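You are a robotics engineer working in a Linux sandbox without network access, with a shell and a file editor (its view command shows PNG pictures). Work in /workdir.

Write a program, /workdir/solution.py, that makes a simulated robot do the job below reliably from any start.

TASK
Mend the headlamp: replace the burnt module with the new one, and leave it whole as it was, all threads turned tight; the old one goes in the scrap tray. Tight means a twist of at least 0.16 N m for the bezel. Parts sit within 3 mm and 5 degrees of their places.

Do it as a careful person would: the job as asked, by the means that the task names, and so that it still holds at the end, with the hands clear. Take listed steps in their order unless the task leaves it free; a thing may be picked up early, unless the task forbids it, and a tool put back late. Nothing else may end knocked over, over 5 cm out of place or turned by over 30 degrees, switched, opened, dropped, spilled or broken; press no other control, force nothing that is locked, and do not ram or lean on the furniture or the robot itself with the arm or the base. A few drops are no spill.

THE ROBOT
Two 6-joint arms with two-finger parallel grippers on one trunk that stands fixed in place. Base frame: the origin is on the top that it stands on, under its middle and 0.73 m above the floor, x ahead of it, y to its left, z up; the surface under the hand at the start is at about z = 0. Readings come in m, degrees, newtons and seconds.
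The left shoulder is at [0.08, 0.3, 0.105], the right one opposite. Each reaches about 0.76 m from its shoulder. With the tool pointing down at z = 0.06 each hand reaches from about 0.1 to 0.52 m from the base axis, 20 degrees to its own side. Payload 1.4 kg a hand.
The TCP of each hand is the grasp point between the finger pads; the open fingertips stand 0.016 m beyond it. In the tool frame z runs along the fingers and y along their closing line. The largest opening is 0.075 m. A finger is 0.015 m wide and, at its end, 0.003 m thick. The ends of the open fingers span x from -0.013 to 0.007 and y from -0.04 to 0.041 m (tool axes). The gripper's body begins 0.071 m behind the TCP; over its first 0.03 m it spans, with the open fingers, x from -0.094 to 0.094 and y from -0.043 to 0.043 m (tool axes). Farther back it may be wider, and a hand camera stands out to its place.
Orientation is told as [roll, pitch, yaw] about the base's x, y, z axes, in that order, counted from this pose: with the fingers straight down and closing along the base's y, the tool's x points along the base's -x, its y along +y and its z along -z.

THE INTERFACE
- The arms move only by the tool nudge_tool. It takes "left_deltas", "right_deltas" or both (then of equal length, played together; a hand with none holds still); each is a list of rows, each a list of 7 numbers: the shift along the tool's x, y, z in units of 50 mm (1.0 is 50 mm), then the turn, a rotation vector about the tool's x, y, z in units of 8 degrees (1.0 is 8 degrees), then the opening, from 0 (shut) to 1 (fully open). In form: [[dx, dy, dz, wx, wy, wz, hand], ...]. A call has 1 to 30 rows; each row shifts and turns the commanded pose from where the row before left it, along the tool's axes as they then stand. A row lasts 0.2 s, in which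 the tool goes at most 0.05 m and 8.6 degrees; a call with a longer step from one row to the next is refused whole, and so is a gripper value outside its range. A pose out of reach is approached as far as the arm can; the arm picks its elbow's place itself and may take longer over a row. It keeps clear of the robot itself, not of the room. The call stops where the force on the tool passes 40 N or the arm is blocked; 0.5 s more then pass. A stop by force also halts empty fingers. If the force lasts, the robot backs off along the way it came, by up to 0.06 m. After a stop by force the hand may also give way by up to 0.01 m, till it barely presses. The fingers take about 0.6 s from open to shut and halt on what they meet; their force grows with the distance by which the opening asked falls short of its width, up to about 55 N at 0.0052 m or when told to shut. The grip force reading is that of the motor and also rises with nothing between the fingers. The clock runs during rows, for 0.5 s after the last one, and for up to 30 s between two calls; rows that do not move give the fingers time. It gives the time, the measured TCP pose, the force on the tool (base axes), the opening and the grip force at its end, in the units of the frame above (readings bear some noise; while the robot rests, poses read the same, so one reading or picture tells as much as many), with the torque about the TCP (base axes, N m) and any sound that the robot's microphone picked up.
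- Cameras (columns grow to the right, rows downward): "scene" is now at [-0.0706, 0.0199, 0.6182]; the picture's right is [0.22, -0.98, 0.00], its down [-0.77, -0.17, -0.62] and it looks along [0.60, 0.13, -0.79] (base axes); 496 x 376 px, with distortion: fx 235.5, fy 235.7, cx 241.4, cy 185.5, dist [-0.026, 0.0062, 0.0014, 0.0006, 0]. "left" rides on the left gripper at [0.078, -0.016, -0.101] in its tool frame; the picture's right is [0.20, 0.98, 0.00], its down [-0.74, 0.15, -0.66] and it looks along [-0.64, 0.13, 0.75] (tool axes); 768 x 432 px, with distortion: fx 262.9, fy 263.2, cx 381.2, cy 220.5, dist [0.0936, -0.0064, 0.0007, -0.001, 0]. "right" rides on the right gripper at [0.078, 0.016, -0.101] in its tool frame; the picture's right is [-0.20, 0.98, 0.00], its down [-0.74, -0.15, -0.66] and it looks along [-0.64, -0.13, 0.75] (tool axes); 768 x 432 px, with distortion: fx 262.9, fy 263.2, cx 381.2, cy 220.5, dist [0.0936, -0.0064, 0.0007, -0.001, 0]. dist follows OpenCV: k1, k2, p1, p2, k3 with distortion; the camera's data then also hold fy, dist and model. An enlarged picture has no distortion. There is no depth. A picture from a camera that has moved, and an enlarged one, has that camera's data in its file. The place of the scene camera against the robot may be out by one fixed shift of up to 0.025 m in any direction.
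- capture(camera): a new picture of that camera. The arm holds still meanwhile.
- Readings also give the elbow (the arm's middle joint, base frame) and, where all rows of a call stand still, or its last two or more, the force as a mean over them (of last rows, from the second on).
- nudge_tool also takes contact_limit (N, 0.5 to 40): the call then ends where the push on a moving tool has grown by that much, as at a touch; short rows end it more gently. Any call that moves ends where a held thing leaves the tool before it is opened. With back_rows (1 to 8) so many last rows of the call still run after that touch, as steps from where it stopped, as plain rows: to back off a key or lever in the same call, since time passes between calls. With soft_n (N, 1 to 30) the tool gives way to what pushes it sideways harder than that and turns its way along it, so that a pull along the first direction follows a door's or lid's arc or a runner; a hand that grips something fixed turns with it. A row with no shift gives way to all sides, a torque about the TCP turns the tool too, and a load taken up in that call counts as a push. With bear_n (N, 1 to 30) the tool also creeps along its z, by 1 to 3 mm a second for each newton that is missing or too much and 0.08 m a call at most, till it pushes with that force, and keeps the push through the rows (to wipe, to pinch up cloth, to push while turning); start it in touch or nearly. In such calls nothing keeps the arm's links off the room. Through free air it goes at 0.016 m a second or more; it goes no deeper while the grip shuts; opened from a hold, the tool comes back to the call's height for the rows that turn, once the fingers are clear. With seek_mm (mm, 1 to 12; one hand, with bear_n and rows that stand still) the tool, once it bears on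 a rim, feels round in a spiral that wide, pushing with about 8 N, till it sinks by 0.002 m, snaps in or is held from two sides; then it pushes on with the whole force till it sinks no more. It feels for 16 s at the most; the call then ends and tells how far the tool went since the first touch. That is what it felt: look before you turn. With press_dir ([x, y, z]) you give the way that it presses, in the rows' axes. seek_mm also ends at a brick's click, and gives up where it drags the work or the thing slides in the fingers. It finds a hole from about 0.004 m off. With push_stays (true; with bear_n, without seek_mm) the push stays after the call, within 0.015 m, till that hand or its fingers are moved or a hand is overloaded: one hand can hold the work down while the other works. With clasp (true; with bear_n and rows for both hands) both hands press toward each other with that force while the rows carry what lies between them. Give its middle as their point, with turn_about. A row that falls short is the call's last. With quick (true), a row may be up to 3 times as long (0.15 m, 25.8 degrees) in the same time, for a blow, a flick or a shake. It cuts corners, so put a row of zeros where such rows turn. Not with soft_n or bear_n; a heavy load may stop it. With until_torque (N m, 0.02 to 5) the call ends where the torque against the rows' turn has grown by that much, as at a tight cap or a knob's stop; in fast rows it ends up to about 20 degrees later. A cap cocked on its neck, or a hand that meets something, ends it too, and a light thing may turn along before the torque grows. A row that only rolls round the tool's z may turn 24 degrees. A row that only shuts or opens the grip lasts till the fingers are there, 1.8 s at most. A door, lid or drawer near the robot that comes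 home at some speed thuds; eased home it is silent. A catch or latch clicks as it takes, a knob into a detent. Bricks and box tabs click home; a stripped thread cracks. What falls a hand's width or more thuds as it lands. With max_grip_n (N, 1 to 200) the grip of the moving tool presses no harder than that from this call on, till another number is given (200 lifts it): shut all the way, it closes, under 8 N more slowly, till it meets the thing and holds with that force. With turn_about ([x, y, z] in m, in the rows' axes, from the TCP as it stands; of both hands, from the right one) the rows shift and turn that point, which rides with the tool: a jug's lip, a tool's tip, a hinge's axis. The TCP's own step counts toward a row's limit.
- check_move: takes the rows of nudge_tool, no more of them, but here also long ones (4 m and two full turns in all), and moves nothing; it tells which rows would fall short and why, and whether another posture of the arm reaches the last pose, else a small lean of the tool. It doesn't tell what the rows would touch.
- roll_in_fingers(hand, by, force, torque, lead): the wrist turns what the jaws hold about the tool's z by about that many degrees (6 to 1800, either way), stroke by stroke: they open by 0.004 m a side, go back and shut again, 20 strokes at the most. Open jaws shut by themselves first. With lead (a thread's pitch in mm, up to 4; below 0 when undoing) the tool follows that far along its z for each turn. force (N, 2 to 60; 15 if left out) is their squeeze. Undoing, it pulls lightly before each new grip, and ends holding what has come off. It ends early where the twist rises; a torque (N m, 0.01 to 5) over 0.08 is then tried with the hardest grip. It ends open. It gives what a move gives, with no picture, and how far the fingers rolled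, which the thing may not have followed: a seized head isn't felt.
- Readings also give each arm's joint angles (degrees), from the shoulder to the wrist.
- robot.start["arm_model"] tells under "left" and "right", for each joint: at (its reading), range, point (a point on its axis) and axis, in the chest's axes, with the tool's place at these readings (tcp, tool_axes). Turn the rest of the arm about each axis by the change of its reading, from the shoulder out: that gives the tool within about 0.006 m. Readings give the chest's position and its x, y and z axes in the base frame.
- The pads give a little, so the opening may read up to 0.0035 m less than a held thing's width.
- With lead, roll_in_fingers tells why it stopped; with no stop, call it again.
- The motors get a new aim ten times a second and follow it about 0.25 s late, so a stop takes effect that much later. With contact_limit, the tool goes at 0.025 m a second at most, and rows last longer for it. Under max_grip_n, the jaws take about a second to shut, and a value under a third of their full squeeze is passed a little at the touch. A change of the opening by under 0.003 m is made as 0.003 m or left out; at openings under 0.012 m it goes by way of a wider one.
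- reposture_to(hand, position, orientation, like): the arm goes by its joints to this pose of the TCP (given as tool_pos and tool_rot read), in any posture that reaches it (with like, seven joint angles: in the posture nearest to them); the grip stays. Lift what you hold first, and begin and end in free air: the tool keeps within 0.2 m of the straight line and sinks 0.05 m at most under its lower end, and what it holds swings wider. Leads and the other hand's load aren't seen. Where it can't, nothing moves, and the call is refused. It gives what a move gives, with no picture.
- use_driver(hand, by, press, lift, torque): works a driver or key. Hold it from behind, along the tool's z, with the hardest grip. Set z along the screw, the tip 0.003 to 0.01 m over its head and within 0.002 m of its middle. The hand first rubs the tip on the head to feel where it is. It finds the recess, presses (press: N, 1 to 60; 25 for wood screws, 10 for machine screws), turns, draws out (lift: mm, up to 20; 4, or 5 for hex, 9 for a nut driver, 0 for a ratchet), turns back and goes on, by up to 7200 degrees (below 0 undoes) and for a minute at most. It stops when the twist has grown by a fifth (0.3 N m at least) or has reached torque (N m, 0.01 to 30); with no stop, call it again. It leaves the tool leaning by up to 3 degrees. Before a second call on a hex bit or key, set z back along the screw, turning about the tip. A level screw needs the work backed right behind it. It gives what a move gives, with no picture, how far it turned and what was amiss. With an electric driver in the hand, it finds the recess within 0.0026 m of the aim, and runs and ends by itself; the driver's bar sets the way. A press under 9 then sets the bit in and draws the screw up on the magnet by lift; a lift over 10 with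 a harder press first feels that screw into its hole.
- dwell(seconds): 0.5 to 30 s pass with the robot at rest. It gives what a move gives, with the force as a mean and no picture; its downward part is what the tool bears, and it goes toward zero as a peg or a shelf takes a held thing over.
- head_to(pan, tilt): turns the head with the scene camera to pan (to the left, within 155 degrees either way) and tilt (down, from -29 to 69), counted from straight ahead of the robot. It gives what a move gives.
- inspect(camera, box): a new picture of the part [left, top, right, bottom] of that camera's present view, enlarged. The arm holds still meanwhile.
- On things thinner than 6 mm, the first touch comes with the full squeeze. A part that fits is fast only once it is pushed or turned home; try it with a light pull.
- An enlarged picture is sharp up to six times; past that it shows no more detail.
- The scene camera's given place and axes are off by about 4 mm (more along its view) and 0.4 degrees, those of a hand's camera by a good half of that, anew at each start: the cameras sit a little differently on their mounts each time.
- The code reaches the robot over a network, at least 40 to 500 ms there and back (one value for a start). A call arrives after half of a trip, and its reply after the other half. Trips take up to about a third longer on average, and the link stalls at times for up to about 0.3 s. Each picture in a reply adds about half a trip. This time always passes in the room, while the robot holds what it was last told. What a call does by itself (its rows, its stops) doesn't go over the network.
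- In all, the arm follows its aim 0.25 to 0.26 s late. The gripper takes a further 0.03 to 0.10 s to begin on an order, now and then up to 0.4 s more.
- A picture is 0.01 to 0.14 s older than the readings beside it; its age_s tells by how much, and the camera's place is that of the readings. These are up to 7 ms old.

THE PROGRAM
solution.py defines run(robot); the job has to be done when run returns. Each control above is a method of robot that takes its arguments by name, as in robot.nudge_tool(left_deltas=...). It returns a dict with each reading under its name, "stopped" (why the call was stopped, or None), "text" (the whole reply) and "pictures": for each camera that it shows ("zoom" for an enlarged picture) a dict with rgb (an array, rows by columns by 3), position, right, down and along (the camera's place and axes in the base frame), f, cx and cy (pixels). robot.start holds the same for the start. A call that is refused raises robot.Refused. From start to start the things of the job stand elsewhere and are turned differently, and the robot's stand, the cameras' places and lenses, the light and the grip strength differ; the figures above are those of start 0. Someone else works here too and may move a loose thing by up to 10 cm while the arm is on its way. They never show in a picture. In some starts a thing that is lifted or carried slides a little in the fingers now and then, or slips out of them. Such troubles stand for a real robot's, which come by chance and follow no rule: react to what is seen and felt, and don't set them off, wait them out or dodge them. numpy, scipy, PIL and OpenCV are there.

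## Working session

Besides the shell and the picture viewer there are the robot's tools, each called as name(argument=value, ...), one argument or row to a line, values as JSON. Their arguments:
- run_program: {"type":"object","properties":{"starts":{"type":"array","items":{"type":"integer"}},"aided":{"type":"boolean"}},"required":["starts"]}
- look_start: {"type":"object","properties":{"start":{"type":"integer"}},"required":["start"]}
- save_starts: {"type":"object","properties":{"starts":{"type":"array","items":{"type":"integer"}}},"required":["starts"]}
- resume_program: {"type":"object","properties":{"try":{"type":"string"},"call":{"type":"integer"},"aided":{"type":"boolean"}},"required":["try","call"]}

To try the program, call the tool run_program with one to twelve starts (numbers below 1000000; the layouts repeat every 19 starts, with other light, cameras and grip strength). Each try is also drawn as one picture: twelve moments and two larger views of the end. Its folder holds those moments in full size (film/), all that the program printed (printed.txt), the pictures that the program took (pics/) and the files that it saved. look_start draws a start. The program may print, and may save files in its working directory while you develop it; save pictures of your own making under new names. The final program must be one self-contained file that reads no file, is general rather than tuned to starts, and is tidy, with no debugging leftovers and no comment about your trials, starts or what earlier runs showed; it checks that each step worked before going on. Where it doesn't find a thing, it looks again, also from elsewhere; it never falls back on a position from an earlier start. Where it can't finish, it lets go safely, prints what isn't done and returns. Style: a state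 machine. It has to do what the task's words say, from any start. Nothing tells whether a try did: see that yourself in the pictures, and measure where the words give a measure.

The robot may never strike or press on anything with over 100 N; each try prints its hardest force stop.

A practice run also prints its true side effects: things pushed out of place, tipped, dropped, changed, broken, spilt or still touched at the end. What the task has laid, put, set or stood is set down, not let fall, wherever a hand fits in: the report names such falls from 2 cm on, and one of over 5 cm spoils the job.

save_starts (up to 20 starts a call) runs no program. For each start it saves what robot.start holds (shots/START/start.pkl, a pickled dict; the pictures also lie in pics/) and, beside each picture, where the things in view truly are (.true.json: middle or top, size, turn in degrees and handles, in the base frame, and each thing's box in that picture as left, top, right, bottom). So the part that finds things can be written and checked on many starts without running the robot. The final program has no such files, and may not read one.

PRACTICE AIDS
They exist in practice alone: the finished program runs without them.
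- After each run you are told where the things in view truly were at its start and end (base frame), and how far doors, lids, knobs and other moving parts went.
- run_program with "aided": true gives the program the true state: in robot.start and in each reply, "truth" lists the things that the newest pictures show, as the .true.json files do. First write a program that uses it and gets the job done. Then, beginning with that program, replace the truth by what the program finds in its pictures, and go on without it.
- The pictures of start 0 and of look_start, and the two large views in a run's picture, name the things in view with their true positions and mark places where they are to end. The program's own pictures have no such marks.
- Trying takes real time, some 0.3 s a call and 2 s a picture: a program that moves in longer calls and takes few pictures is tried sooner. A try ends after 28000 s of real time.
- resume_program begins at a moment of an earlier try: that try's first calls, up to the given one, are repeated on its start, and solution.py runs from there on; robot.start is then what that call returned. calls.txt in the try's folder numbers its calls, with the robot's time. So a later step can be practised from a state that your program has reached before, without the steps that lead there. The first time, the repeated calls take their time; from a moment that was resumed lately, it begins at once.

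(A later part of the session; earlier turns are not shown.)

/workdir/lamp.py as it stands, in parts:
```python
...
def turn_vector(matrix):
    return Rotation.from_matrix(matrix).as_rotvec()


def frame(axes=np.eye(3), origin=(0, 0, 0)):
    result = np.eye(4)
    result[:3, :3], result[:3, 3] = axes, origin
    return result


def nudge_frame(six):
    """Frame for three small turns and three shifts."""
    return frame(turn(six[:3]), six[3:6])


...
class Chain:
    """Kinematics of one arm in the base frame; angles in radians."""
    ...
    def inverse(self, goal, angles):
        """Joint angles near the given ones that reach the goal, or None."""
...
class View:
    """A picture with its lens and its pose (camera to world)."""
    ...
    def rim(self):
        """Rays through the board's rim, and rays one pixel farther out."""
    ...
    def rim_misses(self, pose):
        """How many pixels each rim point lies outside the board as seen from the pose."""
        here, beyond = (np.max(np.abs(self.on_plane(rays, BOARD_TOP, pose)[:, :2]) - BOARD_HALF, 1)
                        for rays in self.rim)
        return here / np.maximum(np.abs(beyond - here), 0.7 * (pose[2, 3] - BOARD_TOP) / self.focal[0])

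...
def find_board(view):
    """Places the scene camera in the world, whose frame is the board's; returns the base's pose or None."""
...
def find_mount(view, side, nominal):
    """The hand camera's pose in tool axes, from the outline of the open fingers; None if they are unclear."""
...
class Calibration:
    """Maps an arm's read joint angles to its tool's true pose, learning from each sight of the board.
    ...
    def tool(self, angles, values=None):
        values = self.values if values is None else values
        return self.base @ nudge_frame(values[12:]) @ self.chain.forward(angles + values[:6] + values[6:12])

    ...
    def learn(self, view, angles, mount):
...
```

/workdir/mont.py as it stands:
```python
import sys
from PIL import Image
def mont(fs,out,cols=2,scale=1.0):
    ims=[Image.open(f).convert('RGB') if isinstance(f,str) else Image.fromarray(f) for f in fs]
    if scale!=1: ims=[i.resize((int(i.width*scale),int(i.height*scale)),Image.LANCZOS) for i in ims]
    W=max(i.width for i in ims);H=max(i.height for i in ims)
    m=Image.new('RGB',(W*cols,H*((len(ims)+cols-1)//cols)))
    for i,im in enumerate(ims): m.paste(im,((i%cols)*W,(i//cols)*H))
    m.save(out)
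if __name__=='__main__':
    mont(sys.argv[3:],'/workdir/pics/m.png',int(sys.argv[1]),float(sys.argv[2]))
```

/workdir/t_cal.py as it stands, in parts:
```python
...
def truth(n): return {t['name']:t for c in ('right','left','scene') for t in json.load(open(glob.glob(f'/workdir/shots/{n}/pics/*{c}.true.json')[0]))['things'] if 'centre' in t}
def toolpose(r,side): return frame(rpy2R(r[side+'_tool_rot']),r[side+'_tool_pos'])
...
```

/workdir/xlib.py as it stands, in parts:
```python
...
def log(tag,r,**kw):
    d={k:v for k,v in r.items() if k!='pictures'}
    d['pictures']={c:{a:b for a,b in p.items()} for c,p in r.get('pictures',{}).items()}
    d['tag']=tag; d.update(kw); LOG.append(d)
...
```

```bash
cd /workdir && cat > t_arm.py <<'EOF'
from t_cal import *
import lamp,sys
J=[0,1,3,4,5,6]
def setup(n):
    S=pickle.load(open(f'/workdir/shots/{n}/start.pkl','rb')); B=find_board(View(S['pictures']['scene'])); C={};M={}
    for side in ('right','left'):
        h=View(S['pictures'][side]); M[side]=find_mount(h,side,np.linalg.inv(toolpose(S,side))@h.told); C[side]=Calibration(Chain(S,side),B)
    return S,C,M
def angles(c,l): return c.chain.inverse(frame(l['R'],l['p']),np.radians(l['q'][J]))
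if __name__=='__main__':
  for run,n in (('004_start4',4),('004_start7',7),('012_start4',4)):
    S,C,M=setup(n); T=truth(n); data=[]
    for l in pickle.load(open(f'runs/{run}/log.pkl','rb')):
        if l['tag'] in('pic','fing'):
            s=l['side']; c=C[s]; v=View(l['pictures'][s]); q=angles(c,l); p0=c.tool(q); t0=time.time()
            ok=c.learn(v,q,M[s]); p1=c.tool(q); m=v.rim_misses(p1@M[s]) if v.rim.shape[1] else np.zeros(1)
            J_=np.stack([(c.tool(q,c.values+1e-6*e)[:3,3]-p1[:3,3])/1e-6 for e in np.eye(18)],1)
            if len(sys.argv)<2: print(s[0],ok,np.round(np.degrees(q)).astype(int),'jump',(p1-p0)[:3,3]*1000,round(np.degrees(np.linalg.norm(turn_vector(p1[:3,:3]@p0[:3,:3].T))),2),'sd',np.sqrt(np.diag(J_@c.covariance@J_.T))*1000,len(m),round(np.median(abs(m)),2),round(np.mean(abs(m)<1),2),'play',np.degrees(c.values[6:12]),round(time.time()-t0,2))
            if ok: data.append((s,v,q,p1@M[s]))
    for s in C:
        c=C[s]; print(run,s,'dq',np.degrees(c.values[:6]),'board',(np.linalg.inv(c.base@nudge_frame(c.values[12:]))[:3,3]-[*T['headlamp board']['centre'][:2],0])*1000)
    # half sizes
    from scipy.optimize import least_squares
    for s in C:
        D=[d for d in data if d[0]==s]; c=C[s]
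        def f(x):
            lamp.BOARD_HALF=np.array([.16,.24])+x[18:20]; r=[]
            for i,(s_,v,q,p) in enumerate(D):
                y=c.values+x[:18]; y[6:12]=x[20+6*i:26+6*i]; m=v.rim_misses(c.tool(q,y)@M[s])[::3]; r+=[np.sign(m)*np.sqrt(np.log1p((m/.5)**2))*.5,y[6:12]/c.PLAY]
            return np.concatenate(r+[x[:18]/.02])
        o=least_squares(f,np.zeros(20+6*len(D)),x_scale=1e-3,max_nfev=8); print('  half',o.x[18:20]*1000,'play sd',np.degrees(o.x[20:].reshape(-1,6).std(0)),'base z',(c.values[17]+o.x[17])*1000); lamp.BOARD_HALF=np.array([.16,.24])
EOF
python3 t_arm.py
```

```text
r True [62 15 81 74 90  0] jump [ -3.79 -17.72  -3.71] 5.69 sd [0.57 1.07 0.35] 245 0.13 0.98 play [ 0.    0.    0.    0.    0.01 -0.  ] 0.07
r True [62  7 92 62 90  0] jump [-0.59  0.1  -0.43] 0.32 sd [0.48 0.89 0.31] 247 0.14 0.98 play [ 0.07  0.03  0.02  0.02 -0.01 -0.05] 0.07
r True [62 20 78 77 90  0] jump [1.38 0.23 0.46] 0.4 sd [0.38 0.7  0.26] 246 0.12 0.98 play [-0.08 -0.01 -0.04 -0.05  0.04  0.01] 0.06
r True [58 19 80 76 90 35] jump [-1.33  0.29 -0.91] 0.41 sd [0.5  0.46 0.09] 230 0.14 0.97 play [ 0.1   0.05  0.03  0.01  0.06 -0.04] 0.07
r True [ 66  19  80  76  90 -35] jump [ 0.54 -0.7  -0.34] 0.28 sd [0.41 0.59 0.17] 216 0.11 0.97 play [-0.06  0.05  0.05  0.02 -0.01  0.03] 0.07
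r True [62 20 78 77 90  0] jump [-0.83  1.05  0.99] 0.36 sd [0.3  0.56 0.23] 246 0.14 0.98 play [ 0.12 -0.04 -0.04  0.    0.01 -0.02] 0.07
r True [72  1 98 81 90  0] jump [ 1.7  -0.54 -0.73] 0.42 sd [0.2  0.43 0.34] 226 0.14 0.9 play [-0.17 -0.   -0.02 -0.06 -0.    0.04] 0.08
r True [ 72   1 109  70  90   0] jump [ 0.45 -0.63 -0.26] 0.11 sd [0.15 0.39 0.35] 205 0.16 0.93 play [-0.16  0.01  0.   -0.02  0.02 -0.03] 0.08
r True [ 72   2 116  61  90   0] jump [0.54 0.12 0.04] 0.12 sd [0.13 1.   0.47] 160 0.26 0.74 play [-0.14  0.01 -0.02 -0.03  0.06 -0.09] 0.07
r True [ 72  -6 124  53  90   0] jump [-0.94 -0.45 -0.28] 0.31 sd [0.12 0.78 0.45] 172 0.19 0.9 play [ 0.07  0.03  0.03  0.04  0.05 -0.09] 0.09
r True [ 72   0 110  69  90   0] jump [0.35 1.21 0.32] 0.43 sd [0.14 0.36 0.34] 202 0.17 0.92 play [-0.03 -0.02 -0.05 -0.09 -0.03  0.02] 0.08
r True [ 73   3 108  69  90   0] jump [ 0.39 -0.15  0.01] 0.06 sd [0.15 0.37 0.33] 188 0.17 0.91 play [-0.1  -0.02 -0.04 -0.06 -0.01 -0.01] 0.07
r True [ 72   2 109  70  90   0] jump [-1.04  0.38 -0.32] 0.32 sd [0.14 0.36 0.33] 193 0.17 0.91 play [ 0.14  0.03 -0.01 -0.06 -0.03 -0.04] 0.08
r True [ 72  -1 111  70  90   0] jump [-0.29 -0.14  0.42] 0.07 sd [0.15 0.32 0.33] 212 0.18 0.9 play [ 0.16 -0.03 -0.02  0.03 -0.01  0.05] 0.08
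r True [ 72   0 110  70  90   0] jump [ 1.27 -0.46 -0.23] 0.27 sd [0.14 0.32 0.33] 210 0.16 0.91 play [-0.15 -0.01  0.01 -0.02  0.   -0.01] 0.08
r True [ 49   3 108  69  90   0] jump [-0.13  2.21  1.07] 0.48 sd [0.21 0.18 0.21] 282 0.12 0.96 play [ 0.09 -0.09 -0.13 -0.07 -0.12  0.01] 0.09
r True [ 37   6 103  62  90   0] jump [-0.67 -0.71  0.47] 0.13 sd [0.52 0.25 0.28] 188 0.16 0.97 play [ 0.07 -0.14 -0.06  0.05 -0.11 -0.07] 0.08
r True [ 32   6 104  61  89  35] jump [ 0.57 -0.18 -0.45] 0.09 sd [0.73 0.38 0.5 ] 209 0.13 0.98 play [ 0.04 -0.03 -0.04 -0.01 -0.01 -0.06] 0.08
r True [ 48  -6 106  70  90   1] jump [-0.32 -0.93 -0.18] 0.38 sd [0.26 0.2  0.21] 265 0.11 0.98 play [-0.13 -0.05  0.03  0.07 -0.09  0.06] 0.08
l True [62 15 80 74 90  0] jump [-18.65 -14.21  -1.3 ] 3.53 sd [0.63 1.16 0.41] 233 0.12 0.97 play [ 0.    0.    0.   -0.    0.    0.01] 0.08
l True [62  7 91 62 90  0] jump [0.08 0.05 0.03] 0.02 sd [0.55 0.95 0.34] 229 0.1 0.99 play [-0.01  0.   -0.    0.   -0.    0.  ] 0.07
l True [62 20 79 77 90  0] jump [-0.04 -0.54 -0.1 ] 0.1 sd [0.39 0.74 0.31] 233 0.11 0.98 play [ 0.    0.   -0.02 -0.03  0.    0.02] 0.08
l True [ 66  19  80  76  90 -35] jump [0.13 0.22 0.06] 0.05 sd [0.47 0.69 0.24] 209 0.1 0.96 play [-0.02 -0.01 -0.01 -0.   -0.01  0.01] 0.08
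l True [58 19 80 77 90 35] jump [-1.43 -0.29  0.04] 0.4 sd [0.5  0.52 0.14] 219 0.09 0.97 play [ 0.17 -0.02  0.01  0.06  0.04 -0.08] 0.07
l True [62 20 78 77 90  0] jump [ 1.4  0.1 -0.2] 0.37 sd [0.31 0.59 0.26] 234 0.1 0.98 play [-0.06  0.02 -0.01 -0.03 -0.01  0.02] 0.08
l True [72  1 98 81 90  0] jump [-0.13 -0.33 -0.  ] 0.11 sd [0.19 0.83 0.49] 227 0.12 0.86 play [-0.05 -0.01 -0.02 -0.04 -0.03  0.02] 0.08
l True [ 72   1 109  70  90   0] jump [0.13 0.05 0.3 ] 0.07 sd [0.12 0.85 0.48] 233 0.15 0.79 play [-0.03 -0.03 -0.03 -0.01  0.02  0.03] 0.07
l True [ 72   2 116  61  90   0] jump [ 0.49 -0.01 -0.12] 0.02 sd [0.08 0.96 0.46] 218 0.13 0.82 play [-0.09  0.   -0.03 -0.03  0.   -0.04] 0.08
l True [ 72  -7 125  52  90   0] jump [-0.54  0.19  0.08] 0.15 sd [0.08 0.98 0.51] 200 0.12 0.85 play [ 0.03 -0.01 -0.    0.03  0.04 -0.02] 0.08
l True [ 72   0 110  70  90   0] jump [ 0.18 -0.43  0.16] 0.14 sd [0.11 0.82 0.46] 225 0.14 0.8 play [-0.01 -0.02 -0.03 -0.02 -0.   -0.  ] 0.07
l True [ 73   3 108  70  90   0] jump [ 0.22  0.3  -0.29] 0.09 sd [0.11 0.81 0.45] 232 0.15 0.79 play [-0.05  0.01  0.   -0.01  0.02 -0.03] 0.07
l True [ 72   2 109  70  90   0] jump [-1.49 -0.17  0.22] 0.2 sd [0.11 0.81 0.45] 231 0.12 0.79 play [ 0.21 -0.03  0.01  0.04 -0.02  0.05] 0.07
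l True [ 72   0 111  70  90   0] jump [ 0.28 -0.27  0.14] 0.08 sd [0.11 0.81 0.46] 225 0.13 0.81 play [ 0.13 -0.03 -0.02  0.   -0.02  0.01] 0.07
l True [ 72   1 110  70  90   0] jump [ 1.1   0.23 -0.15] 0.21 sd [0.11 0.8  0.46] 225 0.16 0.8 play [-0.09  0.   -0.01 -0.02  0.01 -0.02] 0.07
l True [ 49   3 108  70  90   0] jump [-0.39 -1.04  0.33] 0.25 sd [0.17 0.2  0.19] 273 0.09 0.98 play [ 0.08 -0.03 -0.05 -0.05 -0.01 -0.02] 0.07
l True [ 37   6 103  61  90   0] jump [-0.73  0.32  0.15] 0.13 sd [0.53 0.28 0.27] 236 0.17 0.83 play [ 0.1  -0.06 -0.01  0.04 -0.02 -0.05] 0.07
l True [ 32   5 105  61  89  34] jump [ 0.37  0.72 -0.21] 0.09 sd [0.75 0.39 0.5 ] 226 0.14 0.97 play [-0.01 -0.02 -0.    0.04 -0.   -0.07] 0.07
l True [ 48  -6 106  70  89   0] jump [0.03 0.31 0.29] 0.27 sd [0.25 0.22 0.19] 268 0.09 0.98 play [-0.09 -0.06 -0.    0.05 -0.03  0.07] 0.07
004_start4 right dq [1.26 0.04 0.52 2.64 4.66 1.22] board [-11.37  -3.75   1.06]
004_start4 left dq [ 0.16  0.08 -0.2  -1.8   1.2   2.71] board [9.75 1.02 0.84]
  half [0.92 1.11] play sd [0.12 0.05 0.05 0.05 0.04 0.05] base z -2.766563012504689
  half [0.67 0.83] play sd [0.1  0.03 0.02 0.03 0.02 0.04] base z -1.7959079833536327
r True [49 30 59 80 90  1] jump [-7.66 -5.84 -3.45] 2.11 sd [0.83 1.39 0.57] 225 0.11 0.97 play [ 0.01  0.    0.    0.    0.   -0.  ] 0.07
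r True [49 20 75 65 90  1] jump [-0.67 -0.01 -0.3 ] 0.36 sd [0.68 1.12 0.43] 228 0.13 0.99 play [ 0.07  0.01  0.02  0.03  0.02 -0.07] 0.07
r True [49 35 55 84 90  0] jump [0.53 0.09 0.3 ] 0.23 sd [0.49 0.9  0.4 ] 226 0.12 0.98 play [-0.01 -0.01 -0.01 -0.01  0.01  0.01] 0.07
r True [45 33 59 83 90 36] jump [-0.71  0.09  0.68] 0.28 sd [0.58 0.57 0.1 ] 183 0.12 0.97 play [ 0.1  -0.06 -0.01  0.05  0.04 -0.08] 0.07
r True [ 53  34  59  83  90 -35] jump [ 1.43 -1.2  -1.25] 0.49 sd [0.43 0.74 0.25] 189 0.12 0.97 play [-0.15  0.06  0.03 -0.    0.01  0.05] 0.07
r True [49 36 54 85 90 -1] jump [-1.01  1.66  1.16] 0.44 sd [0.35 0.69 0.31] 222 0.11 0.98 play [ 0.09 -0.04 -0.05 -0.03  0.   -0.02] 0.07
r True [52 12 87 82 90  0] jump [ 1.43 -1.26  0.1 ] 0.4 sd [0.18 0.39 0.55] 241 0.12 0.96 play [-0.17 -0.01 -0.02 -0.01  0.    0.05] 0.07
r True [52 11 98 71 90  0] jump [ 0.21 -0.19  0.44] 0.04 sd [0.11 0.41 0.5 ] 226 0.12 0.94 play [-0.14 -0.04 -0.02  0.01  0.01  0.02] 0.07
r True [ 52  12 104  63  90   0] jump [ 0.09  0.01 -0.13] 0.03 sd [0.11 0.66 0.6 ] 162 0.18 0.72 play [-0.11 -0.01 -0.02 -0.01  0.01 -0.01] 0.07
r True [ 52   4 115  52  90   0] jump [-0.6   0.35 -0.05] 0.22 sd [0.15 0.9  0.6 ] 145 0.14 0.86 play [ 0.04 -0.   -0.01  0.    0.02 -0.04] 0.07
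r True [52 11 99 71 90  0] jump [-0.2   0.67  0.36] 0.17 sd [0.11 0.36 0.46] 230 0.13 0.91 play [ 0.05 -0.03 -0.03 -0.02 -0.06  0.03] 0.07
r True [53 12 97 71 90  0] jump [ 0.9  -0.74 -0.1 ] 0.25 sd [0.11 0.35 0.41] 232 0.12 0.92 play [-0.11 -0.01 -0.02 -0.02  0.02  0.05] 0.08
r True [53 12 98 71 90  0] jump [-1.18  0.97  0.01] 0.35 sd [0.12 0.35 0.4 ] 215 0.12 0.9 play [ 0.12 -0.01 -0.01 -0.02 -0.06 -0.01] 0.08
r True [ 51  10 100  70  90   0] jump [ 0.11 -0.04  0.26] 0.09 sd [0.1  0.32 0.45] 223 0.1 0.94 play [ 0.08 -0.04 -0.02 -0.01 -0.03  0.02] 0.07
r True [52 10 99 71 90  0] jump [ 1.11 -0.85 -0.15] 0.26 sd [0.1  0.32 0.43] 231 0.12 0.91 play [-0.15 -0.   -0.01 -0.01  0.02  0.01] 0.07
r True [35 19 88 73 90  0] jump [-0.23  1.68  0.89] 0.45 sd [0.19 0.25 0.24] 235 0.13 0.98 play [ 0.05 -0.07 -0.08 -0.05 -0.1  -0.07] 0.07
r True [28 24 79 66 90  0] jump [-0.73 -0.32 -0.73] 0.27 sd [0.71 0.35 0.58] 197 0.3 0.69 play [ 0.09 -0.01  0.01  0.03 -0.02 -0.1 ] 0.07
r True [24 24 81 65 89 35] jump [0.1  0.   0.01] 0.1 sd [0.75 0.51 0.6 ] 226 0.18 0.97 play [ 0.05  0.    0.    0.03 -0.06 -0.05] 0.06
r True [34 11 89 71 90  0] jump [ 0.1  -1.01  0.32] 0.34 sd [0.3  0.28 0.24] 213 0.12 0.98 play [-0.14 -0.04  0.02  0.07 -0.09  0.05] 0.06
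l True [49 30 59 80 90  1] jump [-2.94  9.7  -5.33] 4.98 sd [0.62 0.86 0.22] 257 0.11 0.97 play [ 0.    0.    0.    0.01  0.   -0.  ] 0.06
l True [49 20 75 65 90  0] jump [-0.51  0.12 -0.68] 0.28 sd [0.51 0.9  0.33] 253 0.11 0.98 play [ 0.04  0.03  0.03  0.03  0.02 -0.04] 0.06
l True [49 35 56 84 90  0] jump [ 1.03 -0.53  0.66] 0.35 sd [0.39 0.55 0.16] 261 0.13 0.98 play [-0.05 -0.01 -0.05 -0.06  0.    0.03] 0.06
l True [ 53  34  59  83  90 -35] jump [ 0.14  0.27 -1.27] 0.25 sd [0.43 0.65 0.22] 217 0.14 0.96 play [-0.09  0.08  0.02 -0.06 -0.07  0.02] 0.06
l True [45 34 59 83 90 36] jump [-1.29 -0.76  0.48] 0.39 sd [0.5  0.51 0.1 ] 191 0.15 0.97 play [ 0.13  0.01  0.01  0.02  0.02 -0.06] 0.06
l True [49 35 55 84 90  0] jump [1.05 0.98 0.43] 0.34 sd [0.31 0.44 0.13] 267 0.12 0.97 play [-0.08 -0.03 -0.01  0.03  0.02  0.03] 0.06
l True [52 12 86 83 90  0] jump [ 1.49 -0.56  0.25] 0.29 sd [0.18 0.34 0.42] 249 0.14 0.98 play [-0.13 -0.   -0.09 -0.12 -0.    0.  ] 0.06
l True [52 12 98 71 90  0] jump [0.8  0.24 0.09] 0.06 sd [0.11 0.37 0.53] 243 0.18 0.81 play [-0.18  0.01 -0.06 -0.08  0.01 -0.04] 0.06
l True [ 52  12 105  62  90   0] jump [0.24 0.03 0.18] 0.07 sd [0.07 0.33 0.3 ] 270 0.18 0.9 play [-0.15  0.   -0.04 -0.02  0.04 -0.02] 0.06
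l True [ 52   4 115  52  90   0] jump [-0.78  0.49 -0.66] 0.3 sd [0.1  0.32 0.41] 255 0.16 0.91 play [-0.06  0.05  0.04  0.03 -0.02 -0.09] 0.06
l True [52 11 99 70 90  0] jump [ 0.58 -0.99  0.47] 0.33 sd [0.1  0.29 0.47] 239 0.16 0.82 play [-0.03 -0.   -0.06 -0.08 -0.02 -0.01] 0.07
l True [53 12 96 71 90  0] jump [ 0.84 -0.09  0.34] 0.25 sd [0.1  0.28 0.41] 238 0.18 0.82 play [-0.15 -0.03 -0.1  -0.1  -0.02  0.02] 0.07
l True [53 12 98 71 90  0] jump [-1.49 -0.34 -0.4 ] 0.47 sd [0.1  0.29 0.47] 232 0.17 0.82 play [ 0.13  0.01 -0.01 -0.03 -0.04 -0.08] 0.07
l True [ 51  10 100  71  90   0] jump [-0.37  0.04  0.1 ] 0.04 sd [0.11 0.28 0.47] 239 0.19 0.84 play [ 0.15 -0.01  0.01  0.01 -0.02 -0.01] 0.07
l True [52 10 99 71 90  0] jump [1.19 0.88 0.32] 0.36 sd [0.11 0.28 0.47] 243 0.17 0.81 play [-0.12 -0.04 -0.01  0.02  0.03  0.04] 0.07
l True [35 19 88 73 90  0] jump [-0.17 -2.79  0.36] 0.5 sd [0.21 0.23 0.24] 238 0.13 0.96 play [ 0.22 -0.05 -0.09 -0.09  0.01  0.03] 0.07
l True [28 25 78 67 90  0] jump [-1.15  0.89  0.13] 0.27 sd [0.44 0.3  0.32] 211 0.24 0.71 play [ 0.14 -0.08  0.01  0.08 -0.07 -0.08] 0.07
l True [24 24 81 66 90 36] jump [ 0.03 -0.06 -1.15] 0.17 sd [0.69 0.5  0.58] 193 0.16 0.98 play [ 0.15  0.05  0.04  0.01  0.03 -0.03] 0.06
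l True [34 11 89 70 90  0] jump [0.49 1.19 0.46] 0.37 sd [0.31 0.25 0.24] 203 0.16 0.97 play [-0.11 -0.01  0.02  0.05 -0.02  0.04] 0.07
004_start7 right dq [ 0.37  0.52 -0.18  0.67  0.53 -1.38] board [-2.63  0.52 -0.67]
004_start7 left dq [-0.06  0.41  0.1   3.77  1.6  -0.98] board [-12.72   3.06   2.2 ]
  half [0.63 0.56] play sd [0.12 0.04 0.04 0.04 0.03 0.04] base z 0.1117134086800935
  half [0.99 1.53] play sd [0.13 0.05 0.06 0.07 0.04 0.04] base z -3.150557807043326
r True [60 12 88 71 90  0] jump [ -4.65 -16.89  -3.68] 5.82 sd [0.5  1.06 0.34] 251 0.12 0.97 play [ 0.    0.    0.    0.    0.01 -0.  ] 0.07
r True [55 14 85 76 90 40] jump [ 0.59 -0.09  0.49] 0.16 sd [0.58 0.66 0.15] 213 0.13 0.98 play [-0.02 -0.03 -0.02  0.01  0.04 -0.01] 0.07
r True [53 12 88 80 90 82] jump [1.19 0.58 0.48] 0.22 sd [0.35 0.52 0.24] 231 0.14 0.97 play [-0.04 -0.04 -0.07 -0.04  0.03  0.02] 0.07
r True [ 65  14  85  76  90 -40] jump [-0.79 -0.42 -1.11] 0.26 sd [0.45 0.74 0.18] 216 0.13 0.97 play [-0.    0.04  0.04 -0.03 -0.06  0.  ] 0.07
r True [ 68  12  88  80  90 -82] jump [ 0.91 -0.02 -0.34] 0.24 sd [0.38 0.47 0.14] 245 0.15 0.97 play [-0.12  0.06  0.02 -0.07 -0.08  0.04] 0.08
r True [60  2 99 59 90  0] jump [-1.33  0.03  0.29] 0.41 sd [0.3  0.61 0.25] 249 0.14 0.98 play [ 0.13  0.    0.03  0.05  0.   -0.06] 0.08
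r True [ 28 -16 109  72  90   0] jump [0.91 1.29 1.3 ] 0.73 sd [0.92 0.19 0.41] 185 0.2 0.99 play [ 0.02 -0.12 -0.11 -0.07 -0.21  0.11] 0.07
r True [ 28 -16 110  72  90   0] jump [ 0.2   0.31 -0.09] 0.15 sd [0.82 0.19 0.4 ] 197 0.15 0.97 play [ 0.1  -0.07 -0.08 -0.07 -0.11  0.05] 0.07
r True [ 28 -16 110  72  90   0] jump [-0.16 -0.1  -0.02] 0.03 sd [0.77 0.18 0.39] 202 0.14 0.99 play [ 0.06 -0.06 -0.05 -0.03 -0.09  0.02] 0.08
l True [60 12 88 71 90  0] jump [-19.1  -14.65  -1.22] 3.4 sd [0.53 1.15 0.39] 236 0.1 0.97 play [ 0.    0.    0.   -0.    0.    0.01] 0.07
l True [ 65  14  86  76  90 -40] jump [-0.38 -0.15  0.29] 0.14 sd [0.62 0.89 0.31] 210 0.09 0.97 play [ 0.03 -0.02 -0.01 -0.01 -0.02  0.01] 0.08
l True [ 68  12  88  80  90 -82] jump [-0.11 -0.42 -0.2 ] 0.05 sd [0.42 0.54 0.31] 232 0.08 0.98 play [ 0.02  0.01 -0.01 -0.02 -0.02 -0.01] 0.07
l True [55 14 85 76 90 40] jump [-0.58  0.56  0.34] 0.1 sd [0.54 0.57 0.1 ] 220 0.11 0.96 play [ 0.03 -0.04  0.    0.06  0.03  0.01] 0.07
l True [52 12 88 80 90 82] jump [ 1.21  0.23 -0.32] 0.09 sd [0.3  0.51 0.23] 236 0.11 0.97 play [-0.07  0.01  0.01 -0.03  0.03 -0.03] 0.08
l True [60  2 99 59 90  0] jump [-0.52 -0.1   0.02] 0.11 sd [0.31 0.61 0.28] 236 0.11 0.97 play [-0.02  0.    0.    0.   -0.02  0.02] 0.08
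l True [ 28 -17 110  72  90   0] jump [ 0.99 -0.99  1.15] 0.36 sd [0.91 0.22 0.39] 194 0.15 0.98 play [ 0.08 -0.06 -0.08 -0.06 -0.07  0.02] 0.08
l True [ 28 -17 110  72  90   0] jump [ 0.04  0.08 -0.11] 0.05 sd [0.81 0.21 0.38] 201 0.12 0.98 play [ 0.04 -0.03 -0.05 -0.04 -0.03  0.03] 0.08
l True [ 28 -17 110  72  90   0] jump [0.09 0.05 0.07] 0.01 sd [0.77 0.2  0.38] 204 0.13 0.98 play [ 0.02 -0.03 -0.04 -0.03 -0.02  0.01] 0.08
012_start4 right dq [1.17 0.23 0.66 2.26 4.51 1.02] board [-9.88 -3.17 -0.62]
012_start4 left dq [ 0.14  0.19 -0.09 -2.04  1.05  2.57] board [10.66  0.67 -0.22]
  half [0.11 0.34] play sd [0.05 0.02 0.02 0.04 0.05 0.03] base z -1.9107700070878284
  half [0.51 0.28] play sd [0.03 0.02 0.02 0.02 0.02 0.01] base z -0.7966548420141831
```

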